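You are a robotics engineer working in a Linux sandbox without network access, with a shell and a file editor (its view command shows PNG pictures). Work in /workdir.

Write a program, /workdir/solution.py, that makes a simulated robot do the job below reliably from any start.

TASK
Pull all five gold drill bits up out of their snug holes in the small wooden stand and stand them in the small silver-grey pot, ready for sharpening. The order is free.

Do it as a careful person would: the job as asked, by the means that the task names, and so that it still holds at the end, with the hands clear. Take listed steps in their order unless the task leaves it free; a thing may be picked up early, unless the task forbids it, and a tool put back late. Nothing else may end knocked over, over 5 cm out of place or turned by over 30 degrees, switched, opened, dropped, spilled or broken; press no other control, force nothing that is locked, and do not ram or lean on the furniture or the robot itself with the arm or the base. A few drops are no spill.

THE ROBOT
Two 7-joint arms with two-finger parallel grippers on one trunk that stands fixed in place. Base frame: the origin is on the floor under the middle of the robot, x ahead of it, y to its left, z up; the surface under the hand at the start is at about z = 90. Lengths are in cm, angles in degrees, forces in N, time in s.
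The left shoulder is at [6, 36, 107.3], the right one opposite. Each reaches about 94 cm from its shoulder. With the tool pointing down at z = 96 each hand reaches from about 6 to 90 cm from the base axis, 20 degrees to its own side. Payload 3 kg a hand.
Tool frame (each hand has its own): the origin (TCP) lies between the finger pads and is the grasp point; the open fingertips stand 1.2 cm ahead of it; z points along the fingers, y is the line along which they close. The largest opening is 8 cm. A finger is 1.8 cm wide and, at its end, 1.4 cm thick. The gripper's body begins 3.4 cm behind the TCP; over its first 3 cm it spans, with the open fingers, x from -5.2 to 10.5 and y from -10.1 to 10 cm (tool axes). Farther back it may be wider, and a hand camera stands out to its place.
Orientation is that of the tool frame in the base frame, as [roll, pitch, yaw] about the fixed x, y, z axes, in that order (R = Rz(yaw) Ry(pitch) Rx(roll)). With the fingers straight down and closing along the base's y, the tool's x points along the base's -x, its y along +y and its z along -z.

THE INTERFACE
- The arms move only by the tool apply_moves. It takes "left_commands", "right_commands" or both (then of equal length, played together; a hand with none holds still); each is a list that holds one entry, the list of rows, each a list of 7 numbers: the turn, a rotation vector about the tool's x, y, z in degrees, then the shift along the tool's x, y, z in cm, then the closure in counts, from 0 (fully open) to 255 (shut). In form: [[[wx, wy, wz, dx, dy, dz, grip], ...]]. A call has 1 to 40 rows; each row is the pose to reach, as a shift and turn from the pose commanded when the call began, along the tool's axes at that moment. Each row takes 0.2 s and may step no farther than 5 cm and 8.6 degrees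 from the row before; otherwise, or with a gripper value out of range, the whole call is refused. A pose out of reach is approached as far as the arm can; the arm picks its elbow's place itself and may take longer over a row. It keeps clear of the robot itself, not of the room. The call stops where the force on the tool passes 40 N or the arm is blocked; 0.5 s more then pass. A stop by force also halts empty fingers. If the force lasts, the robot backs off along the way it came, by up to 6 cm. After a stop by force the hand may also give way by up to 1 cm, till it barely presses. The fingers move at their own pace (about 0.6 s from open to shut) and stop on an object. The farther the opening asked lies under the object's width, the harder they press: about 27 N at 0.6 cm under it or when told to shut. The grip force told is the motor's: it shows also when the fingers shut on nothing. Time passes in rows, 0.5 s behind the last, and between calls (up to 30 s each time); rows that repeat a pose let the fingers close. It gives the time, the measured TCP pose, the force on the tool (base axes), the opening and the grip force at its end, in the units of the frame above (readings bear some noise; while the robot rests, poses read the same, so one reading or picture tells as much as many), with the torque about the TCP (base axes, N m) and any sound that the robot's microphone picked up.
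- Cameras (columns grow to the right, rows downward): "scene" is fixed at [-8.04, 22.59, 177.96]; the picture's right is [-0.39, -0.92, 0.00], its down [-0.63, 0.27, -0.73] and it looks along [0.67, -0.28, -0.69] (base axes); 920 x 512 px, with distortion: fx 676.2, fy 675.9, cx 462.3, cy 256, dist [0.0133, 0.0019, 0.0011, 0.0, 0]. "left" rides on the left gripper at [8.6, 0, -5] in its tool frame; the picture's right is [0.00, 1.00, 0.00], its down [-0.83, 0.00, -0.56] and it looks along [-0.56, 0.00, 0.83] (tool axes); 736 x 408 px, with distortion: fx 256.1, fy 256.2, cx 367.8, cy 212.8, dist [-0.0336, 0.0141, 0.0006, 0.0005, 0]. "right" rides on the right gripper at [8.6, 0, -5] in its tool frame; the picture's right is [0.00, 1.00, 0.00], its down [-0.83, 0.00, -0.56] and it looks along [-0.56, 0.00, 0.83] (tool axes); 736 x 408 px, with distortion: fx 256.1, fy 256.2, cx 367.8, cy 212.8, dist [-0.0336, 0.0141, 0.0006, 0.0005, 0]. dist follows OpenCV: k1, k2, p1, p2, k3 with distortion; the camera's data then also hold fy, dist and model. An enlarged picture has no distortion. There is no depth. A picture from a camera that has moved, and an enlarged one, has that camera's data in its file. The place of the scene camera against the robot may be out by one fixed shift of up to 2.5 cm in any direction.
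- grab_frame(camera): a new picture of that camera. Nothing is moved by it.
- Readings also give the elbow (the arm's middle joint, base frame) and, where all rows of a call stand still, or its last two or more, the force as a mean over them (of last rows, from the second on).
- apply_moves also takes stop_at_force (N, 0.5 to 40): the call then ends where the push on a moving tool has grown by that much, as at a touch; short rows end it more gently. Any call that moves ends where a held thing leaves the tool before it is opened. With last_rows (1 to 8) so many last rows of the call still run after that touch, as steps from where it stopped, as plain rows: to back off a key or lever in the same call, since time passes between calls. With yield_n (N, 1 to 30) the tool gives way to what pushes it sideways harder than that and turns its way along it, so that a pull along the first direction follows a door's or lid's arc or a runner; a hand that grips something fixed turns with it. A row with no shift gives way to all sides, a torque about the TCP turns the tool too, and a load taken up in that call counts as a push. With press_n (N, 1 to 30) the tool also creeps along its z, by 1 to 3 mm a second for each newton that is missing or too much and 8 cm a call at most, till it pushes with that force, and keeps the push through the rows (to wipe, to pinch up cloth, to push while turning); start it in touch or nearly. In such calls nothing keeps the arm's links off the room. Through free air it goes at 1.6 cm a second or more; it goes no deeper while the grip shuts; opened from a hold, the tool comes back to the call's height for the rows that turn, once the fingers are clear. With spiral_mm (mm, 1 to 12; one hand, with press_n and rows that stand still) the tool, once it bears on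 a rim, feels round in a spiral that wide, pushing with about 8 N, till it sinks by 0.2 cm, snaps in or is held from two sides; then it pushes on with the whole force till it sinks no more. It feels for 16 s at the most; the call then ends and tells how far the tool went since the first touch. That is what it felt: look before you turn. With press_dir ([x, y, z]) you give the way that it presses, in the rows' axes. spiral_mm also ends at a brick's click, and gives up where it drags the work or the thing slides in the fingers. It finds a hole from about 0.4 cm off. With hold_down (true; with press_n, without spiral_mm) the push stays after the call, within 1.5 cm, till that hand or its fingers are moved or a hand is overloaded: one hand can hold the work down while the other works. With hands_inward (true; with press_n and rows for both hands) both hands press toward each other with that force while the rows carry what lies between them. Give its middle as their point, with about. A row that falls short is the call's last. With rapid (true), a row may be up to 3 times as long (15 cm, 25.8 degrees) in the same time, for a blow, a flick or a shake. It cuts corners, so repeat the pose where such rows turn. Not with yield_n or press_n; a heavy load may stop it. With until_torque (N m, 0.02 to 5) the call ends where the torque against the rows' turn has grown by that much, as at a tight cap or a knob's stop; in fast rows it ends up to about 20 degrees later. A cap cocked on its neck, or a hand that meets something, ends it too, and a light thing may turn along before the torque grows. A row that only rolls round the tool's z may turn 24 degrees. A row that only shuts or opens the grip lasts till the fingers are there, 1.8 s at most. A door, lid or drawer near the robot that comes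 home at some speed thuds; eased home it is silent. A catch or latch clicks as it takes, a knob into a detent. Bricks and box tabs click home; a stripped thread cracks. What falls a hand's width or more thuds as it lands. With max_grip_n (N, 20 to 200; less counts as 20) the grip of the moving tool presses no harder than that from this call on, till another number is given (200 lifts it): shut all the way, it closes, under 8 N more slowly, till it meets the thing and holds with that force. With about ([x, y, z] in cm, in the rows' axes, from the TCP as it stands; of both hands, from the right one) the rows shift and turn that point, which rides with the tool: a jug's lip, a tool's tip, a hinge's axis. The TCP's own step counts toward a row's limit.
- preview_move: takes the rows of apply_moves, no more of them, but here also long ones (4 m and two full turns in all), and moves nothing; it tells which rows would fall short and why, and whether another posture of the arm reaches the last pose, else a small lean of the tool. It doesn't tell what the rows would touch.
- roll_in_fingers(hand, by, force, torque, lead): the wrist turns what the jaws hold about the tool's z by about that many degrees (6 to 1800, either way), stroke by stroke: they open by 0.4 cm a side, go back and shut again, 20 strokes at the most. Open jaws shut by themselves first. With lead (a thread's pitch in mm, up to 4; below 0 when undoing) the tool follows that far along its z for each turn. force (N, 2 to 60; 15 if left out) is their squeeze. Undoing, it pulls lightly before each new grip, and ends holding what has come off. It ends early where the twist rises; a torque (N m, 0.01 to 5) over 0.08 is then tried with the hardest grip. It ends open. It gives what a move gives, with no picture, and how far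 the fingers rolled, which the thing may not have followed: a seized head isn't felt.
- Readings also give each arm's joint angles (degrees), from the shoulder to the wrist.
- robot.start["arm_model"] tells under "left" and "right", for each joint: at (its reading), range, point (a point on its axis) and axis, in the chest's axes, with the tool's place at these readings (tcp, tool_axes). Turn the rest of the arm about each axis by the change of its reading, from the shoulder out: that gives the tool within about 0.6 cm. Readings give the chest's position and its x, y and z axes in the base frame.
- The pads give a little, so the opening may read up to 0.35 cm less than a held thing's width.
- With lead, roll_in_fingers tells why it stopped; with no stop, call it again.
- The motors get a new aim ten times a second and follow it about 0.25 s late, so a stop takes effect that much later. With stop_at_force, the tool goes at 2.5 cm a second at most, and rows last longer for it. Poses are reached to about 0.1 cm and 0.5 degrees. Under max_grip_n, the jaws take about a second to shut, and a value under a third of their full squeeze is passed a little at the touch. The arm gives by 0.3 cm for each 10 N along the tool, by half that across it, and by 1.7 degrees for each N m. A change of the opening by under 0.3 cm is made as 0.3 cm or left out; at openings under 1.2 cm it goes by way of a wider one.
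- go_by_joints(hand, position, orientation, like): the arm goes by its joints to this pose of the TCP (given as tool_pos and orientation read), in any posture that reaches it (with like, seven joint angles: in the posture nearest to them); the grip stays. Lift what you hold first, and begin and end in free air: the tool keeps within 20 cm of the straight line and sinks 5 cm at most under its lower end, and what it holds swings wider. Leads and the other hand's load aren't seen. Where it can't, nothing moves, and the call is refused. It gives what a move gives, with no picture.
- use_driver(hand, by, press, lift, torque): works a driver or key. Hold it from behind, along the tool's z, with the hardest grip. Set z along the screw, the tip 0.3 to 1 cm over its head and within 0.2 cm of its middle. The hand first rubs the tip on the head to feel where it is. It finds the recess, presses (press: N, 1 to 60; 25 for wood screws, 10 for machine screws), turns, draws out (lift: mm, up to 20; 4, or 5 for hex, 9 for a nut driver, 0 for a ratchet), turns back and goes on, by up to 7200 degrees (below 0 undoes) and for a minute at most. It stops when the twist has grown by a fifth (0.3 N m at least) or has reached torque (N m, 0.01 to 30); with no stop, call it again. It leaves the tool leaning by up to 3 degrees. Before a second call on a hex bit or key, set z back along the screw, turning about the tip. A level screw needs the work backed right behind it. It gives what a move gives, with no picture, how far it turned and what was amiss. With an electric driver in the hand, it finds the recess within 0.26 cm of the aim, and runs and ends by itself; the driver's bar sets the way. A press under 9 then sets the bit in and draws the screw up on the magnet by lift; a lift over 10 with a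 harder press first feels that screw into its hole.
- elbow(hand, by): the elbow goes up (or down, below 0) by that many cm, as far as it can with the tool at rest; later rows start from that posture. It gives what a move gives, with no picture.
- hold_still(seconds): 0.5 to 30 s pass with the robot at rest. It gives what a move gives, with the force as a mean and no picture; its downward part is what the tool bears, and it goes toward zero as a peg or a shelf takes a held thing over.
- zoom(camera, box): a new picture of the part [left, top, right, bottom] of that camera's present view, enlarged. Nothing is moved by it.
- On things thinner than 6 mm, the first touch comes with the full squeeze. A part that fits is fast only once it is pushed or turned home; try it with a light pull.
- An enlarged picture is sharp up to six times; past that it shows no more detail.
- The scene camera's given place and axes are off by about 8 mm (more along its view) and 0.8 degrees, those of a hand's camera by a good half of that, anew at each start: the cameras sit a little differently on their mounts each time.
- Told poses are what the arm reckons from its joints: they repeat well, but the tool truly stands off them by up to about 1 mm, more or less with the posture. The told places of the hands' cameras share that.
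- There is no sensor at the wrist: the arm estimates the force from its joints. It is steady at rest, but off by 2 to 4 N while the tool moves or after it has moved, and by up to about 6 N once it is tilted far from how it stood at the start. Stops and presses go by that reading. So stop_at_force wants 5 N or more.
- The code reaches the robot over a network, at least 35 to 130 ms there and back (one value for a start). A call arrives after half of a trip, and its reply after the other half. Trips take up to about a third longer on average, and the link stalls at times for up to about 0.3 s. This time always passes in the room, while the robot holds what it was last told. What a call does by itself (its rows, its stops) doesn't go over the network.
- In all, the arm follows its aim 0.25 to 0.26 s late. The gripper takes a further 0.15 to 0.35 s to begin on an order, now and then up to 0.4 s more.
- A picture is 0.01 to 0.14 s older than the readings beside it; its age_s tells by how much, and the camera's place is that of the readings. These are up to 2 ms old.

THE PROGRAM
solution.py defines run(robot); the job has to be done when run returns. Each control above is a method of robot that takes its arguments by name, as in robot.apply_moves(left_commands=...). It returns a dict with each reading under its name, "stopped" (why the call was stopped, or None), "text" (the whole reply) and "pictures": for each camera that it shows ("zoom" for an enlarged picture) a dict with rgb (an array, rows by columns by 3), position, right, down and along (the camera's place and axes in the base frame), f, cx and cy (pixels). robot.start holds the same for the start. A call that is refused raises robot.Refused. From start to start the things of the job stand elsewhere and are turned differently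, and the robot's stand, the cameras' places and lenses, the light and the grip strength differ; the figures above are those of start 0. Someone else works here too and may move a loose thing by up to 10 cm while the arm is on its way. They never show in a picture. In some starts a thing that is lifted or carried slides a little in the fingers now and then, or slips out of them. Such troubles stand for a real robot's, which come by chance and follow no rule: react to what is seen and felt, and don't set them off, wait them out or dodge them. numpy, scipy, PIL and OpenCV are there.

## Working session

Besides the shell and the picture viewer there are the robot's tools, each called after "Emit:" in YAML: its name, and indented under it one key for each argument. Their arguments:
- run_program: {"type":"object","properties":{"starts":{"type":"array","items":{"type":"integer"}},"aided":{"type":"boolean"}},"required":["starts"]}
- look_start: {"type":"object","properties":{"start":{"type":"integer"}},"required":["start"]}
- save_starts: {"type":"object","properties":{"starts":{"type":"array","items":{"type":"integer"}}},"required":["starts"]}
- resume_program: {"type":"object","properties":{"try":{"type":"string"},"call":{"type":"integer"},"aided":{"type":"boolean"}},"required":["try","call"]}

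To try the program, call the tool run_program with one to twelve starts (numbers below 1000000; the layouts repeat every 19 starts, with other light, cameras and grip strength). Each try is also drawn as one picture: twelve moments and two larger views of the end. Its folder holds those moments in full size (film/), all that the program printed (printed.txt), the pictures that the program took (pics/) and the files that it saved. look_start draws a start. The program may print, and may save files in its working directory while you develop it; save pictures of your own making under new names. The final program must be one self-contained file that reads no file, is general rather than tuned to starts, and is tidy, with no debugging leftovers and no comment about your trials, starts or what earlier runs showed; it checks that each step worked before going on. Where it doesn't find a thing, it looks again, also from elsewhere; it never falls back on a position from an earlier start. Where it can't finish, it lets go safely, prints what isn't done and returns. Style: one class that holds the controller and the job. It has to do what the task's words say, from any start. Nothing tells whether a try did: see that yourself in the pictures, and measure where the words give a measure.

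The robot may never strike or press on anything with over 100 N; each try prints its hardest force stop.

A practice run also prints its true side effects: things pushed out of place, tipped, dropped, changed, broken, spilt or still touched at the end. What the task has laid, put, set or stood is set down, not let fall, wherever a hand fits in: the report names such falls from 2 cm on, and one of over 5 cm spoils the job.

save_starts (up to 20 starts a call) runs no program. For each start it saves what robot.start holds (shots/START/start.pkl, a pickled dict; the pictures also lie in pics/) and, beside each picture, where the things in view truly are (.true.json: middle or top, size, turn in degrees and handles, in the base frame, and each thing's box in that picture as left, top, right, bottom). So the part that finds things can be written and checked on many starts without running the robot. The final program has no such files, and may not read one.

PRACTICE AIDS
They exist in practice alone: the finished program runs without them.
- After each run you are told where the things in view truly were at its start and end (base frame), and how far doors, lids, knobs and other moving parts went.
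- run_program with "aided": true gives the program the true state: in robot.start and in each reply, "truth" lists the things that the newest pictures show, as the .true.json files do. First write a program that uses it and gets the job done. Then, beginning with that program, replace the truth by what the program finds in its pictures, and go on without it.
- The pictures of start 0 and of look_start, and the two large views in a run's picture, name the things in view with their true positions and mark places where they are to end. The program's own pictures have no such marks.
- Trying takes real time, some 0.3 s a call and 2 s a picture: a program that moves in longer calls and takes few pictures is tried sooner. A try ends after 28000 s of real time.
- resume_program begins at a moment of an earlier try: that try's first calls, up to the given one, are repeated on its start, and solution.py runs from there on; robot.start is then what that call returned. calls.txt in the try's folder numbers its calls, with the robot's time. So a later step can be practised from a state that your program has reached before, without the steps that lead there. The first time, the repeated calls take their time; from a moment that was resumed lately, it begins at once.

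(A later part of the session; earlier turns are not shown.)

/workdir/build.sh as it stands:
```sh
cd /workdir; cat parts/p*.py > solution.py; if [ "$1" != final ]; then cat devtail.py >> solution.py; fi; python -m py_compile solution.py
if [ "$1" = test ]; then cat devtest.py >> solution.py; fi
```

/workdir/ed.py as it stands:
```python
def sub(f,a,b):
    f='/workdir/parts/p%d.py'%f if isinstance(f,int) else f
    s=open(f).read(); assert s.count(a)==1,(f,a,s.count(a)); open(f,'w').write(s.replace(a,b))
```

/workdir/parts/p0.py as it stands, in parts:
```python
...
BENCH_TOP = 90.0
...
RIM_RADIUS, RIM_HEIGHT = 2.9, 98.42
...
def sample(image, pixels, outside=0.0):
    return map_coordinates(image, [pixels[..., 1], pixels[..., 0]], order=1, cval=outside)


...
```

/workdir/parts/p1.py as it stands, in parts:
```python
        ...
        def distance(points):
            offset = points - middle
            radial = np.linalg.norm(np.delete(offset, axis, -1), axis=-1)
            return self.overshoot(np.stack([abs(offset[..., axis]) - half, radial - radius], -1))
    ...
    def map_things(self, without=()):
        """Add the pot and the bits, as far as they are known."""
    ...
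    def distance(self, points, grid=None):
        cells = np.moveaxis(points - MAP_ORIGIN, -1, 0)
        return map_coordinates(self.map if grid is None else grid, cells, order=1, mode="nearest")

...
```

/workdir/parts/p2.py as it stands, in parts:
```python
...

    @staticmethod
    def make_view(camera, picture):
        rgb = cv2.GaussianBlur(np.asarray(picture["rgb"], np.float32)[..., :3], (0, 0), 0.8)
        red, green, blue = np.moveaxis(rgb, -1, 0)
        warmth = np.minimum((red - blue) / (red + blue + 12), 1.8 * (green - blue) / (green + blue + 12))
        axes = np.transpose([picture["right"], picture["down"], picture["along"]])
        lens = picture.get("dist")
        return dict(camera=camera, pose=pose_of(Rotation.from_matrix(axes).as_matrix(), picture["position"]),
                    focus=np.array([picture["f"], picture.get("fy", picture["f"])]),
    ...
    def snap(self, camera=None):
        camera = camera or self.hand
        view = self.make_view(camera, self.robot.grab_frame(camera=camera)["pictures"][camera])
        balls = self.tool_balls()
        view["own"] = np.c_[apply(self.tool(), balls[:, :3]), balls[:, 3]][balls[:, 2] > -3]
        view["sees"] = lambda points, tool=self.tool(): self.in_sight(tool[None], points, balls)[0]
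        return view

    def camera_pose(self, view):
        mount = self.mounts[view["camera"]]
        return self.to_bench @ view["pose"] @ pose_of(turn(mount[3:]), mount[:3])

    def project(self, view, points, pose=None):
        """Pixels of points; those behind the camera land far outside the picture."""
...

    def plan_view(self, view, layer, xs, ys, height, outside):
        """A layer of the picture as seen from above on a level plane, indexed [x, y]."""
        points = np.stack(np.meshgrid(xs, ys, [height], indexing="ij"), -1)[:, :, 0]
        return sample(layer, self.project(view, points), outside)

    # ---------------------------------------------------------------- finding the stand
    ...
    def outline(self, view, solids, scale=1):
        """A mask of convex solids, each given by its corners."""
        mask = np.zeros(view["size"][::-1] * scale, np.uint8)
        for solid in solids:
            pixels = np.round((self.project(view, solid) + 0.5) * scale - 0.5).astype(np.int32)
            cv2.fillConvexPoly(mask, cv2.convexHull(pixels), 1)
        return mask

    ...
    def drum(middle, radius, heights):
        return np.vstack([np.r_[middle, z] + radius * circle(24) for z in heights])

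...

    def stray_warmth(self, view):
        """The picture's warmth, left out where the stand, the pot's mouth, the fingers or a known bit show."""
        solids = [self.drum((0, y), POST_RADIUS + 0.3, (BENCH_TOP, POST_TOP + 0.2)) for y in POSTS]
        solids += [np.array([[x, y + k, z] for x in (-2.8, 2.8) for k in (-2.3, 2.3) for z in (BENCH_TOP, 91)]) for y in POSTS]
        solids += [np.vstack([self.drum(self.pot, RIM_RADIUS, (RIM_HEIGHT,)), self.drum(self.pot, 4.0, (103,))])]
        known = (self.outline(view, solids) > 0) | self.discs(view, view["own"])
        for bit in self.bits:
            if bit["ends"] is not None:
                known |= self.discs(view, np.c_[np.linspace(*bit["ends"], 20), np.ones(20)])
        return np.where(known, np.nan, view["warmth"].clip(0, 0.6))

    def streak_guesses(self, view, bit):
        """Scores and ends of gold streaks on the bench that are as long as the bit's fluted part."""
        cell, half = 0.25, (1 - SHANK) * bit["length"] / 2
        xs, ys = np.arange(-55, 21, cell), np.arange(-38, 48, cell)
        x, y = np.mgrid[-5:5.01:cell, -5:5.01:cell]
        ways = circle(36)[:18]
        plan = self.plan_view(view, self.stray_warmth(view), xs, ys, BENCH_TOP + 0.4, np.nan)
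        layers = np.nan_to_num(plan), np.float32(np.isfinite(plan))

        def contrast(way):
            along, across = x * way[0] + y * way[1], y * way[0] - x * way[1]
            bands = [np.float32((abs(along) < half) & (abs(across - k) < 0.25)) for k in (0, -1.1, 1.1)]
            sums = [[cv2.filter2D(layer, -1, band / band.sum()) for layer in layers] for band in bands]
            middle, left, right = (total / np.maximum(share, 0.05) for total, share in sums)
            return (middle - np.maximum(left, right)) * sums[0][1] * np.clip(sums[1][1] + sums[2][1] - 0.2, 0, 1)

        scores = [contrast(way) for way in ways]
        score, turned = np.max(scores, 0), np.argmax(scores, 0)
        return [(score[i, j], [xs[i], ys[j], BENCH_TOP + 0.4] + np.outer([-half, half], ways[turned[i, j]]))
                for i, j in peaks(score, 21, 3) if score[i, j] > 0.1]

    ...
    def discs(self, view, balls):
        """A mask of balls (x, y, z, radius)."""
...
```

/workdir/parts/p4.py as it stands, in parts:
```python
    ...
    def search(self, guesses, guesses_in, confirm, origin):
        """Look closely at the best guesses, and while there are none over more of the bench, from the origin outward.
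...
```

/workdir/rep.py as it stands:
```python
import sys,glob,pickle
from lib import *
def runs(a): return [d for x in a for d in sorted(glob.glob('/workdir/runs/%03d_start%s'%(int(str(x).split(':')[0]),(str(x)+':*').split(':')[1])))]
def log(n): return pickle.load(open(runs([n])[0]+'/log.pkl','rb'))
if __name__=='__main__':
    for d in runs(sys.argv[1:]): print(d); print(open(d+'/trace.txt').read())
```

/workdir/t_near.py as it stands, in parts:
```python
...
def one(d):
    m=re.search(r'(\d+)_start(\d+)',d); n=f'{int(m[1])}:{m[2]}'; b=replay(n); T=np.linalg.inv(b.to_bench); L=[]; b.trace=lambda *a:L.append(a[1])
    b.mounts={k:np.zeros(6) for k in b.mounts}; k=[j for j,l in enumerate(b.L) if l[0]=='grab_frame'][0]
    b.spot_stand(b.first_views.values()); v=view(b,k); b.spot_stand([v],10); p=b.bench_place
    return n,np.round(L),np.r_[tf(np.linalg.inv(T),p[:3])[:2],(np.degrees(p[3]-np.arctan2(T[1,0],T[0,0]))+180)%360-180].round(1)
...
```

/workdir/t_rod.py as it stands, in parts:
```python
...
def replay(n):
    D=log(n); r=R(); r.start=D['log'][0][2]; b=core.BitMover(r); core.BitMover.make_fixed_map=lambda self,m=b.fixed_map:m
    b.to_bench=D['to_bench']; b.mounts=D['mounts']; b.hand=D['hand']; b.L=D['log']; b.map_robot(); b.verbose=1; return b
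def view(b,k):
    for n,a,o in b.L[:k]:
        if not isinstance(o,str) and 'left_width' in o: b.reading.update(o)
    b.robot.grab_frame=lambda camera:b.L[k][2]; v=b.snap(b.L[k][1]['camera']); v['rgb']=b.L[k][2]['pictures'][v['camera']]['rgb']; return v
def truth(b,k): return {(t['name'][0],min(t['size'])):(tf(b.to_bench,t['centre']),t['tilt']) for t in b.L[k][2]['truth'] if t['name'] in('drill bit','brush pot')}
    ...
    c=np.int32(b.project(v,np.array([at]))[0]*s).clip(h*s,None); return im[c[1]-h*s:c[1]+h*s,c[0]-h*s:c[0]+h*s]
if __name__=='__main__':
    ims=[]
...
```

Emit:
run_program:
  starts: [43,44,46,48]
  aided: true

```text
start 43: the program ran to its end; ended at 301 s after 134 calls; force stops 0; side effects: none; picture: runs/029_start43/film.png
truly, at the start (base frame, cm): drill bit middle [61.5, 72.9, 97.5], turned -45.0 degrees; brush pot middle [56.7, 57.9, 94.3], turned 95.0 degrees; drill bit middle [59.4, 75.0, 97.1], turned -45.0 degrees; drill bit middle [57.2, 77.1, 96.7], turned -45.0 degrees; drill bit middle [55.1, 79.2, 96.3], turned -45.0 degrees; drill bit middle [53.0, 81.3, 95.9], turned -45.0 degrees; chuck guard middle [54.6, 33.6, 127.3], turned to 0.0 degrees (shut 0.0, open 100.0); drill press chuck middle [56.6, 35.4, 125.9], turned to 0.0 degrees (shut 0.0, open 360.0); sisal buffing wheel middle [29.0, 62.9, 106.0], turned to 0.0 degrees (shut 0.0, open 360.0); tapper slider middle [84.9, 2.9, 115.6], slid to 0.04 (shut 0.0, open 4.1); drilled steel plate middle [61.5, 7.8, 90.5], turned -48.0 degrees; tapper crank middle [88.7, 0.4, 120.0], turned to 0.0 degrees (shut 0.0, open 360.0); plain steel plate middle [26.1, 44.6, 90.5], turned -48.0 degrees
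truly, at the end (base frame, cm): drill bit middle [58.1, 57.3, 97.1], turned -48.0 degrees; brush pot middle [56.7, 57.9, 94.3], turned 95.0 degrees; drill bit middle [55.3, 57.6, 96.7], turned -105.0 degrees; drill bit middle [42.9, 63.6, 90.4], turned -47.0 degrees; drill bit middle [56.2, 59.2, 95.9], turned -35.0 degrees; drill bit middle [58.1, 58.7, 95.5], turned -61.0 degrees; tapper slider middle [84.9, 2.9, 115.6], slid to 0.04 (shut 0.0, open 4.1); sisal buffing wheel middle [29.0, 62.9, 106.0], turned to 0.0 degrees (shut 0.0, open 360.0); drilled steel plate middle [61.5, 7.8, 90.5], turned -48.0 degrees; tapper crank middle [88.7, 0.4, 120.0], turned to 0.0 degrees (shut 0.0, open 360.0)
truly, parts that move: chuck guard turns from 0 (shut) to 100 (open) degrees: 0 at the start, 0 to 0 on the way, 0 at the end; drill press chuck turns from 0 (shut) to 360 (open) degrees: 0 at the start, 0 to 0 on the way, 0 at the end; sisal buffing wheel turns from 0 (shut) to 360 (open) degrees: 0 at the start, 0 to 0 on the way, 0 at the end; tapper slider slides from 0 (shut) to 41 (open) mm: 0.4 at the start, 0.4 to 0.4 on the way, 0.4 at the end; tapper crank turns from 0 (shut) to 360 (open) degrees: 0 at the start, 0 to 0 on the way, 0 at the end; tapper spindle slides from 0 (shut) to 12 (open) mm: 0 at the start, 0 to 0 on the way, 0 at the end; drill press speed dial turns from 0 (shut) to 120 (open) degrees: 0 at the start, 0 to 0 on the way, 0 at the end
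Trouble: a bit slipped out of the fingers
Trouble: the hand found no room to take a bit to the pot
Trouble: the hand found no room to take a bit to the pot
Trouble: the hand found no room to take a bit to the pot
Trouble: the hand found no room to take a bit to the pot
Trouble: the hand found no room to take a bit to the pot
Trouble: the hand found no room to take a bit to the pot
Trouble: the hand found no room to take a bit to the pot
Trouble: the hand found no room to take a bit to the pot
Trouble: the hand found no room to take a bit to the pot
Trouble: the hand found no room to take a bit to the pot
Trouble: the hand found no room to take a bit to the pot
Not done: the 8 mm bit is left where it is (bench).
t=301 cpu=98 calls=135

start 44: the program ran to its end; ended at 497 s after 252 calls; force stops 0; side effects: none; picture: runs/029_start44/film.png
truly, at the start (base frame, cm): drill bit middle [75.0, -22.0, 97.5], turned -90.0 degrees; brush pot middle [62.1, -12.0, 94.3], turned -162.0 degrees; drill bit middle [75.0, -19.0, 97.1], turned -90.0 degrees; drill bit middle [75.0, -16.0, 96.7], turned -90.0 degrees; drill bit middle [75.0, -13.0, 96.3], turned -90.0 degrees; drill bit middle [75.0, -10.0, 95.9], turned -90.0 degrees; chuck guard middle [42.4, -44.9, 127.3], turned to 0.0 degrees (shut 0.0, open 100.0); drill press chuck middle [45.0, -45.0, 125.9], turned to 0.0 degrees (shut 0.0, open 360.0); drill press quill middle [45.0, -45.0, 136.0], slid to -0.0 (shut -0.1, open 6.2); cotton buffing wheel middle [45.0, 36.0, 106.0], turned to 0.0 degrees (shut 0.0, open 360.0); sisal buffing wheel middle [45.0, -6.0, 106.0], turned to 0.0 degrees (shut 0.0, open 360.0); compound box middle [70.0, 17.0, 92.0], turned -82.0 degrees; buffing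 machine switch middle [36.4, 15.0, 95.2], turned to -0.0 degrees (shut 0.0, open 50.0); plain steel plate middle [30.0, -17.0, 90.5], turned -93.0 degrees; door knob middle [28.0, -5.0, 92.4], turned -90.0 degrees
truly, at the end (base frame, cm): drill bit middle [61.4, -13.3, 97.1], turned -94.0 degrees; brush pot middle [62.1, -12.0, 94.3], turned -162.0 degrees; drill bit middle [61.4, -10.6, 96.7], turned 8.0 degrees; drill bit middle [61.1, -11.5, 96.0], turned 62.0 degrees; drill bit middle [62.6, -10.5, 95.9], turned -45.0 degrees; drill bit middle [63.8, -12.1, 95.5], turned -87.0 degrees; sisal buffing wheel middle [45.0, -6.0, 106.0], turned to 0.0 degrees (shut 0.0, open 360.0); cotton buffing wheel middle [45.0, 36.0, 106.0], turned to 0.0 degrees (shut 0.0, open 360.0); wire wheel middle [45.0, 58.0, 106.0], turned to 0.0 degrees (shut 0.0, open 360.0); drill press chuck middle [45.0, -45.0, 125.9], turned to 0.0 degrees (shut 0.0, open 360.0); chuck guard middle [42.4, -44.9, 127.3], turned to 0.0 degrees (shut 0.0, open 100.0); drill press quill middle [45.0, -45.0, 136.0], slid to -0.0 (shut -0.1, open 6.2); buffing machine switch middle [36.4, 15.0, 95.2], turned to -0.0 degrees (shut 0.0, open 50.0); door knob middle [28.0, -5.0, 92.4], turned -90.0 degrees; compound box middle [70.0, 17.0, 92.0], turned -82.0 degrees; plain steel plate middle [30.0, -17.0, 90.5], turned -93.0 degrees
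truly, parts that move: chuck guard turns from 0 (shut) to 100 (open) degrees: 0 at the start, 0 to 0 on the way, 0 at the end; drill press chuck turns from 0 (shut) to 360 (open) degrees: 0 at the start, 0 to 0 on the way, 0 at the end; drill press quill slides from -1 (shut) to 62 (open) mm: -0 at the start, -0 to -0 on the way, -0 at the end; cotton buffing wheel turns from 0 (shut) to 360 (open) degrees: 0 at the start, 0 to 0 on the way, 0 at the end; sisal buffing wheel turns from 0 (shut) to 360 (open) degrees: 0 at the start, 0 to 0 on the way, 0 at the end; buffing machine switch turns from 0 (shut) to 50 (open) degrees: -0 at the start, -0 to -0 on the way, -0 at the end; wire wheel turns from 0 (shut) to 360 (open) degrees: 0 at the start, 0 to 0 on the way, 0 at the end
Trouble: a bit slipped out of the fingers
Trouble: the hand found no room to take a bit to the pot
Trouble: the hand found no room to take a bit to the pot
Trouble: the hand found no room to take a bit to the pot
Trouble: the hand found no room to take a bit to the pot
Trouble: a bit slipped out of the fingers
Trouble: the fingers did not get the bit
Done: all five bits stand in the pot.
t=497 cpu=99 calls=253

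start 46: the program ran to its end; ended at 327 s after 180 calls; force stops 0; side effects: none; picture: runs/029_start46/film.png
truly, at the start (base frame, cm): drill bit middle [75.0, 18.0, 97.5], turned -90.0 degrees; brush pot middle [47.3, 20.5, 94.3], turned -78.0 degrees; drill bit middle [75.0, 21.0, 97.1], turned -90.0 degrees; drill bit middle [75.0, 24.0, 96.7], turned -90.0 degrees; drill bit middle [75.0, 27.0, 96.3], turned -90.0 degrees; drill bit middle [75.0, 30.0, 95.9], turned -90.0 degrees; spray can middle [83.0, -37.0, 100.0], turned -90.0 degrees; oil bottle middle [75.0, -27.0, 98.5], turned -90.0 degrees; sisal buffing wheel middle [45.0, 34.0, 106.0], turned to 0.0 degrees (shut 0.0, open 360.0); drill press chuck middle [45.0, -5.0, 125.9], turned to 0.0 degrees (shut 0.0, open 360.0); chuck guard middle [42.4, -4.9, 127.3], turned to 0.0 degrees (shut 0.0, open 100.0); cotton buffing wheel middle [45.0, 76.0, 106.0], turned to 0.0 degrees (shut 0.0, open 360.0); aluminum strip middle [67.8, -70.6, 90.1], turned -10.0 degrees; compound box middle [70.0, 57.0, 92.0], turned -82.0 degrees
truly, at the end (base frame, cm): drill bit middle [46.9, 22.0, 97.1], turned 150.0 degrees; brush pot middle [47.3, 20.5, 94.3], turned -78.0 degrees; drill bit middle [47.0, 19.0, 96.7], turned -104.0 degrees; drill bit middle [48.7, 21.5, 96.3], turned -104.0 degrees; drill bit middle [45.7, 20.5, 95.9], turned -46.0 degrees; drill bit middle [48.5, 19.6, 95.5], turned -107.0 degrees; sisal buffing wheel middle [45.0, 34.0, 106.0], turned to 0.0 degrees (shut 0.0, open 360.0); spray can middle [83.0, -37.0, 100.0], turned -90.0 degrees; oil bottle middle [75.0, -27.0, 98.5], turned -90.0 degrees; drill press chuck middle [45.0, -5.0, 125.9],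 turned to 0.0 degrees (shut 0.0, open 360.0); chuck guard middle [42.4, -4.9, 127.3], turned to 0.0 degrees (shut 0.0, open 100.0); plain steel plate middle [30.0, 23.0, 90.5], turned -93.0 degrees; compound box middle [70.0, 57.0, 92.0], turned -82.0 degrees; aluminum strip middle [67.8, -70.6, 90.1], turned -10.0 degrees
truly, parts that move: sisal buffing wheel turns from 0 (shut) to 360 (open) degrees: 0 at the start, 0 to 0 on the way, 0 at the end; drill press chuck turns from 0 (shut) to 360 (open) degrees: 0 at the start, 0 to 0 on the way, 0 at the end; chuck guard turns from 0 (shut) to 100 (open) degrees: 0 at the start, 0 to 0 on the way, 0 at the end; cotton buffing wheel turns from 0 (shut) to 360 (open) degrees: 0 at the start, 0 to 0 on the way, 0 at the end; tapper slider slides from 0 (shut) to 41 (open) mm: 0.4 at the start, 0.4 to 0.4 on the way, 0.4 at the end; drill press quill slides from -1 (shut) to 62 (open) mm: -0 at the start, -0 to -0 on the way, -0 at the end; buffing machine switch turns from 0 (shut) to 50 (open) degrees: -0 at the start, -0 to -0 on the way, -0 at the end
Trouble: a bit slipped out of the fingers
Trouble: the hand found no room to take a bit to the pot
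Done: all five bits stand in the pot.
t=326 cpu=54 calls=181

start 48: the program ran to its end; ended at 471 s after 215 calls; force stops 0; side effects: none; picture: runs/029_start48/film.png
truly, at the start (base frame, cm): drill bit middle [75.7, 65.8, 97.5], turned -45.0 degrees; brush pot middle [52.3, 25.7, 94.3], turned 132.0 degrees; drill bit middle [73.5, 67.9, 97.1], turned -45.0 degrees; drill bit middle [71.4, 70.0, 96.7], turned -45.0 degrees; drill bit middle [69.3, 72.1, 96.3], turned -45.0 degrees; drill bit middle [67.2, 74.2, 95.9], turned -45.0 degrees; sisal buffing wheel middle [43.1, 55.9, 106.0], turned to 0.0 degrees (shut 0.0, open 360.0); chuck guard middle [68.8, 26.5, 127.3], turned to 0.0 degrees (shut 0.0, open 100.0); door knob middle [30.4, 44.5, 92.4], turned -45.0 degrees; drill press chuck middle [70.7, 28.3, 125.9], turned to 0.0 degrees (shut 0.0, open 360.0); plain steel plate middle [40.3, 37.5, 90.5], turned -48.0 degrees
truly, at the end (base frame, cm): drill bit middle [52.7, 27.0, 97.1], turned -59.0 degrees; brush pot middle [52.3, 25.7, 94.3], turned 132.0 degrees; drill bit middle [53.7, 25.2, 96.7], turned -12.0 degrees; drill bit middle [51.4, 26.9, 96.3], turned 66.0 degrees; drill bit middle [52.2, 24.1, 95.9], turned -2.0 degrees; drill bit middle [50.7, 25.2, 95.5], turned -17.0 degrees; chuck guard middle [68.8, 26.5, 127.3], turned to 0.0 degrees (shut 0.0, open 100.0); drill press chuck middle [70.7, 28.3, 125.9], turned to 0.0 degrees (shut 0.0, open 360.0); sisal buffing wheel middle [43.1, 55.9, 106.0], turned to 0.0 degrees (shut 0.0, open 360.0); plain steel plate middle [40.3, 37.5, 90.5], turned -48.0 degrees; door knob middle [30.4, 44.5, 92.4], turned -45.0 degrees
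truly, parts that move: sisal buffing wheel turns from 0 (shut) to 360 (open) degrees: 0 at the start, 0 to 0 on the way, 0 at the end; chuck guard turns from 0 (shut) to 100 (open) degrees: 0 at the start, 0 to 0 on the way, 0 at the end; drill press chuck turns from 0 (shut) to 360 (open) degrees: 0 at the start, 0 to 0 on the way, 0 at the end; drill press quill slides from -1 (shut) to 62 (open) mm: -0 at the start, -0 to -0 on the way, -0 at the end; buffing machine switch turns from 0 (shut) to 50 (open) degrees: -0 at the start, -0 to -0 on the way, -0 at the end
Trouble: a bit slipped out of the fingers
Trouble: a bit slipped out of the fingers
Trouble: the hand found no room to take a bit to the pot
Trouble: a bit could not be stood in the pot
Done: all five bits stand in the pot.
t=471 cpu=100 calls=216
```

```bash
cd /workdir && for s in 43 44 46 48; do echo == $s; python rep.py 29:$s | grep -E "loose|FORCED DROP| push|aside|grip 0" | cut -c1-125 | sed 's/  */ /g' | head -14; done
```

```text
== 43
60 111 FORCED DROP at [-10.8 -1.88 109.55]
73 133 loose [ -3.09 -27.73 91.48 -3.61 -39.53 90.01] [0.52 0.7 0.87] [0.68 0.22 0.31] [0.19]
78 139 loose [ -3.36 -24.38 93.3 -3.35 -36.28 93.4 ] [0.54 0.74 0.82] [0.74 0.74 0.3 ] [0.63]
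78 139 push 212.11 [ 0.09 0.26 1.44 -0.53 0.3 ] [7.73 2.05 0. ]
79 142 push 204.46 [ 0.1 0.18 1.51 -0.54 0.43] [7.87 1.42 0. ]
80 149 push 206.61 [ 0.1 0.21 0.18 -0.53 0.37] [7.83 1.65 0. ]
81 157 push 209.18 [-0.12 0.32 1.3 -0.45 0.44] [7.6 2.48 0. ]
82 165 push 203.66 [-0.02 -0.02 -0.03 -0.43 0.26] [ 8. -0.13 0. ]
121 246 push 204.82 [ 0.23 0.03 1.23 -0.52 0.58] [8. 0.21 0. ]
122 255 push 204.29 [ 0.08 0.06 -0.05 -0.45 0.24] [7.99 0.44 0. ]
123 262 push 211.09 [-0.02 0.14 -1.48 -0.49 0.22] [7.92 1.13 0. ]
124 269 push 220.48 [ 0.05 0.76 1.16 -0.69 0.53] [5.77 5.54 0. ]
125 277 push 206.39 [ 0.18 -0.03 -0.09 -0.43 0.37] [ 8. -0.27 0. ]
126 285 push 205.58 [ 0.05 0.16 1.08 -0.56 0.66] [7.9 1.28 0. ]
== 44
57 110 FORCED DROP at [ -6.5 0.21 112.49]
68 126 loose [-8.5 1.87 90.43 -5.98 13.5 90.37] [0.84 0.89 0.9 ] [0.62 0.05 0.51] [0.87]
68 126 push 10.72 [ 0.98 -1.35 3.03 0.1 0.16] [ 1.71 -7.81 0. ]
88 166 loose [-9.53 -4.82 90.45 -5.49 6.37 90.35] [0.84 0.9 0.91] [0.89 0.89 0.43] [1.01]
88 166 push 11.29 [-0.01 -1.19 -2.11 0.43 -0.41] [ 3. -7.42 0. ]
107 206 loose [-8.16 -5.53 90.41 -5.47 6.07 90.39] [0.87 0.91 0.91] [0.68 0.95 0.72] [1.03]
107 206 push 19.17 [ 0.07 -2.53 2.51 0.16 -0.28] [-6.55 -4.59 0. ]
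125 243 loose [-10.78 -4.95 90.47 -5.43 5.68 90.33] [0.86 0.9 0.9 ] [0.93 0.83 0.47] [1.01]
125 243 push 9.46 [-0.02 -1.29 -1.31 0.44 -0.22] [ 2.24 -7.68 0. ]
143 282 loose [-9.41 -8.35 90.41 -5.35 2.84 90.39] [0.81 0.83 0.9 ] [0.13 0.35 0.67] [0.82]
159 316 loose [-9.17 -8.44 90.46 -5.54 2.89 90.34] [0.83 0.88 0.89] [0.96 0.93 0.51] [1.01]
178 357 loose [-10.47 -2.9 90.38 -6.81 8.42 90.44] [0.82 0.87 0.91] [0.86 0.09 0.7 ] [0.92]
== 46
60 116 FORCED DROP at [ -3.89 3.09 111.13]
71 132 loose [-2.57 -0.59 90.88 -5.31 10.98 90.4 ] [-0.04 -0.04 0.71] [0.27 0.09 0.53] [0.32]
75 137 loose [ 0.53 2.69 103.11 1.95 2.3 91.3 ] [0.01 0.56 0.61] [ 0.43 -0.02 -0.06] [0.31]
93 166 loose [ -3.65 3.05 90.48 -3.75 3.02 102.38] [0.47 0.9 0.93] [0.98 0.95 0.71] [0.94]
93 166 push 6.79 [ 0.49 1.58 0.18 -0.12 -0.21] [-0.08 8. 0. ]
109 192 loose [ -4.72 5.37 101.88 -2.53 1. 91.03] [-0.05 0.03 0.86] [0.01 0.18 0.76] [0.11]
113 197 loose [ -3.59 3.01 90.49 -3.64 2.85 102.39] [0.41 0.57 0.76] [0.65 0.87 0.58] [0.67]
== 48
91 192 loose [-38.3 -4.32 90.42 -27.5 -9.33 90.38] [0.83 0.89 0.89] [0.7 0.89 0.95] [1.04]
91 192 push 2.62 [ 0.71 1.14 -1.03 -0. -0. ] [3.37 7.26 0. ]
109 224 loose [-36.21 8.42 102.53 -45.47 9.56 95.14] [0.02 0.03 0.91] [ 0.94 -0.04 -0.18] [0.32]
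116 234 loose [-37.58 -3.09 90.39 -25.83 -1.17 90.41] [0.85 0.9 0.9 ] [0.9 0.9 0.88] [1.08]
123 262 aside 2.29 [-18.61 -3.19 0.33 1.16]
140 292 loose [-24.34 -5.23 90.41 -13.11 -1.28 90.4 ] [0.79 0.87 0.9 ] [0.86 0.9 0.9 ] [1.04]
```

```bash
cd /workdir && python - <<'EOF'
s=open('parts/p2.py').read()
a=s.index('    def stray_warmth'); b=s.index('    def streak_guesses')
s=s[:a]+'''    def stray_warmth(self, view, xs, ys):
        """The picture's warmth as a plan of the bench, left out where the fingers or anything known is in the way."""
        mouth = self.outline(view, [np.vstack([self.drum(self.pot, RIM_RADIUS, (RIM_HEIGHT,)), self.drum(self.pot, 4.0, (103,))])])
        warmth = np.where((mouth > 0) | self.discs(view, view["own"]), np.nan, view["warmth"].clip(0, 0.6))
        plan = self.plan_view(view, warmth, xs, ys, BENCH_TOP + 0.4, np.nan)
        cells = self.level_grid(xs, ys, BENCH_TOP + 0.4)
        rays = self.camera_pose(view)[:3, 3] - cells
        for height in np.arange(0.7, rays[0, 0, 2] - 4, 0.7):
            plan[self.distance(cells + height * rays / rays[..., 2:]) < 0.5] = np.nan
        return plan

'''+s[b:]
open('parts/p2.py','w').write(s)
from ed import sub
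sub(2,'''        plan = self.plan_view(view, self.stray_warmth(view), xs, ys, BENCH_TOP + 0.4, np.nan)
''','''        plan = self.stray_warmth(view, xs, ys)
''')
sub(2,'''    def plan_view(self, view, layer, xs, ys, height, outside):
        """A layer of the picture as seen from above on a level plane, indexed [x, y]."""
        points = np.stack(np.meshgrid(xs, ys, [height], indexing="ij"), -1)[:, :, 0]
        return sample(layer, self.project(view, points), outside)
''','''    @staticmethod
    def level_grid(xs, ys, height):
        return np.stack(np.meshgrid(xs, ys, [height], indexing="ij"), -1)[:, :, 0]

    def plan_view(self, view, layer, xs, ys, height, outside):
        """A layer of the picture as seen from above on a level plane, indexed [x, y]."""
        return sample(layer, self.project(view, self.level_grid(xs, ys, height)), outside)
''')
EOF
cat > t_stray.py <<'EOF'
# single-view streak scores on all views taken while a bit was loose
from t_rod import *
from rep import runs
import re,multiprocessing as mp
def one(d):
    m=re.search(r'(\d+)_start(\d+)',d); n=f'{int(m[1])}:{m[2]}'; b=replay(n); out=[]; b.verbose=0; T={}; h=b.hand; w=8
    for k,(nm,a,o) in enumerate(b.L):
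        if isinstance(o,str): continue
        w=o.get(h+'_width',w)
        if nm not in('grab_frame','start'): continue
        T.update(truth(b,k))
        if nm=='start' or a['camera']!=h or not any(kk[0]=='b' for kk in T): continue
        b.pot=[p[:2] for kk,(p,_) in T.items() if kk[0]=='b'][0]; loose=[]; b.bits=[]
        for kk,(p,tl) in T.items():
            if kk[0]!='d' or (np.linalg.norm(p[:2]-b.pot)<3 and p[2]>94): continue
            if abs(p[0])<.3 and tl<3 and p[2]<98: b.bits.append(dict(diameter=kk[1],ends=p+np.outer([-.5,.5],[0,0,5.5+8*kk[1]])))
            elif p[2]<97: loose.append((p,tl))
        if not loose or k%2: continue
        v=view(b,k); b.map_things(); G=b.streak_guesses(v,dict(length=11.9)); p,tl=loose[0]; eye=b.camera_pose(v)[:3,3]
        q=p+np.array([0,0,2*(tl<80)]); q=q+(90.4-q[2])*(eye-q)/(eye-q)[2]; hit=0
        for s,e in G:
            ok=np.linalg.norm(e.mean(0)[:2]-q[:2])<6; hit=max(hit,ok*s)
            if not ok: out.append((n,k,round(float(s),2),e.mean(0)[:2].round(0).tolist(),False))
        if v['sees'](p[None])[0]: out.append((n,k,round(float(hit),2),tl,True))
    return out
if __name__=='__main__':
    R=sum(mp.Pool(2).map(one,runs(sys.argv[1:])),[])
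    for nm,f in (('lying',lambda r:r[3]>80),('other',lambda r:r[3]<=80)):
        t=[r[2] for r in R if r[4] and f(r)]; print(nm,len(t),np.percentile(t,[5,10,25,50,75]))
    F=sorted([r for r in R if not r[4]],key=lambda r:-r[2]); print(len(F),'false'); [print(f[:4]) for f in F[:14]]
EOF
time python t_stray.py 24 25 29
```

```text
lying 71 [0.   0.   0.24 0.32 0.37]
other 23 [0.   0.   0.   0.   0.21]
228 false
('24:53', 132, 0.53, [-39.0, 1.0])
('25:43', 176, 0.52, [-25.0, -2.0])
('24:43', 88, 0.51, [-27.0, -1.0])
('24:53', 136, 0.51, [-52.0, 13.0])
('24:43', 90, 0.49, [-35.0, -4.0])
('25:44', 116, 0.48, [-30.0, 8.0])
('25:44', 112, 0.42, [-20.0, 17.0])
('25:44', 114, 0.41, [-18.0, 17.0])
('24:48', 106, 0.33, [-44.0, 4.0])
('24:48', 106, 0.32, [-45.0, -5.0])
('24:48', 106, 0.32, [-45.0, -5.0])
('24:53', 130, 0.32, [-44.0, 3.0])
('24:53', 130, 0.32, [-45.0, 3.0])
('24:53', 130, 0.32, [-45.0, 3.0])
real	1m0.550s
user	1m48.351s
sys	0m0.920s
```

```bash
cd /workdir && sh build.sh
```

```text
(no output)
```

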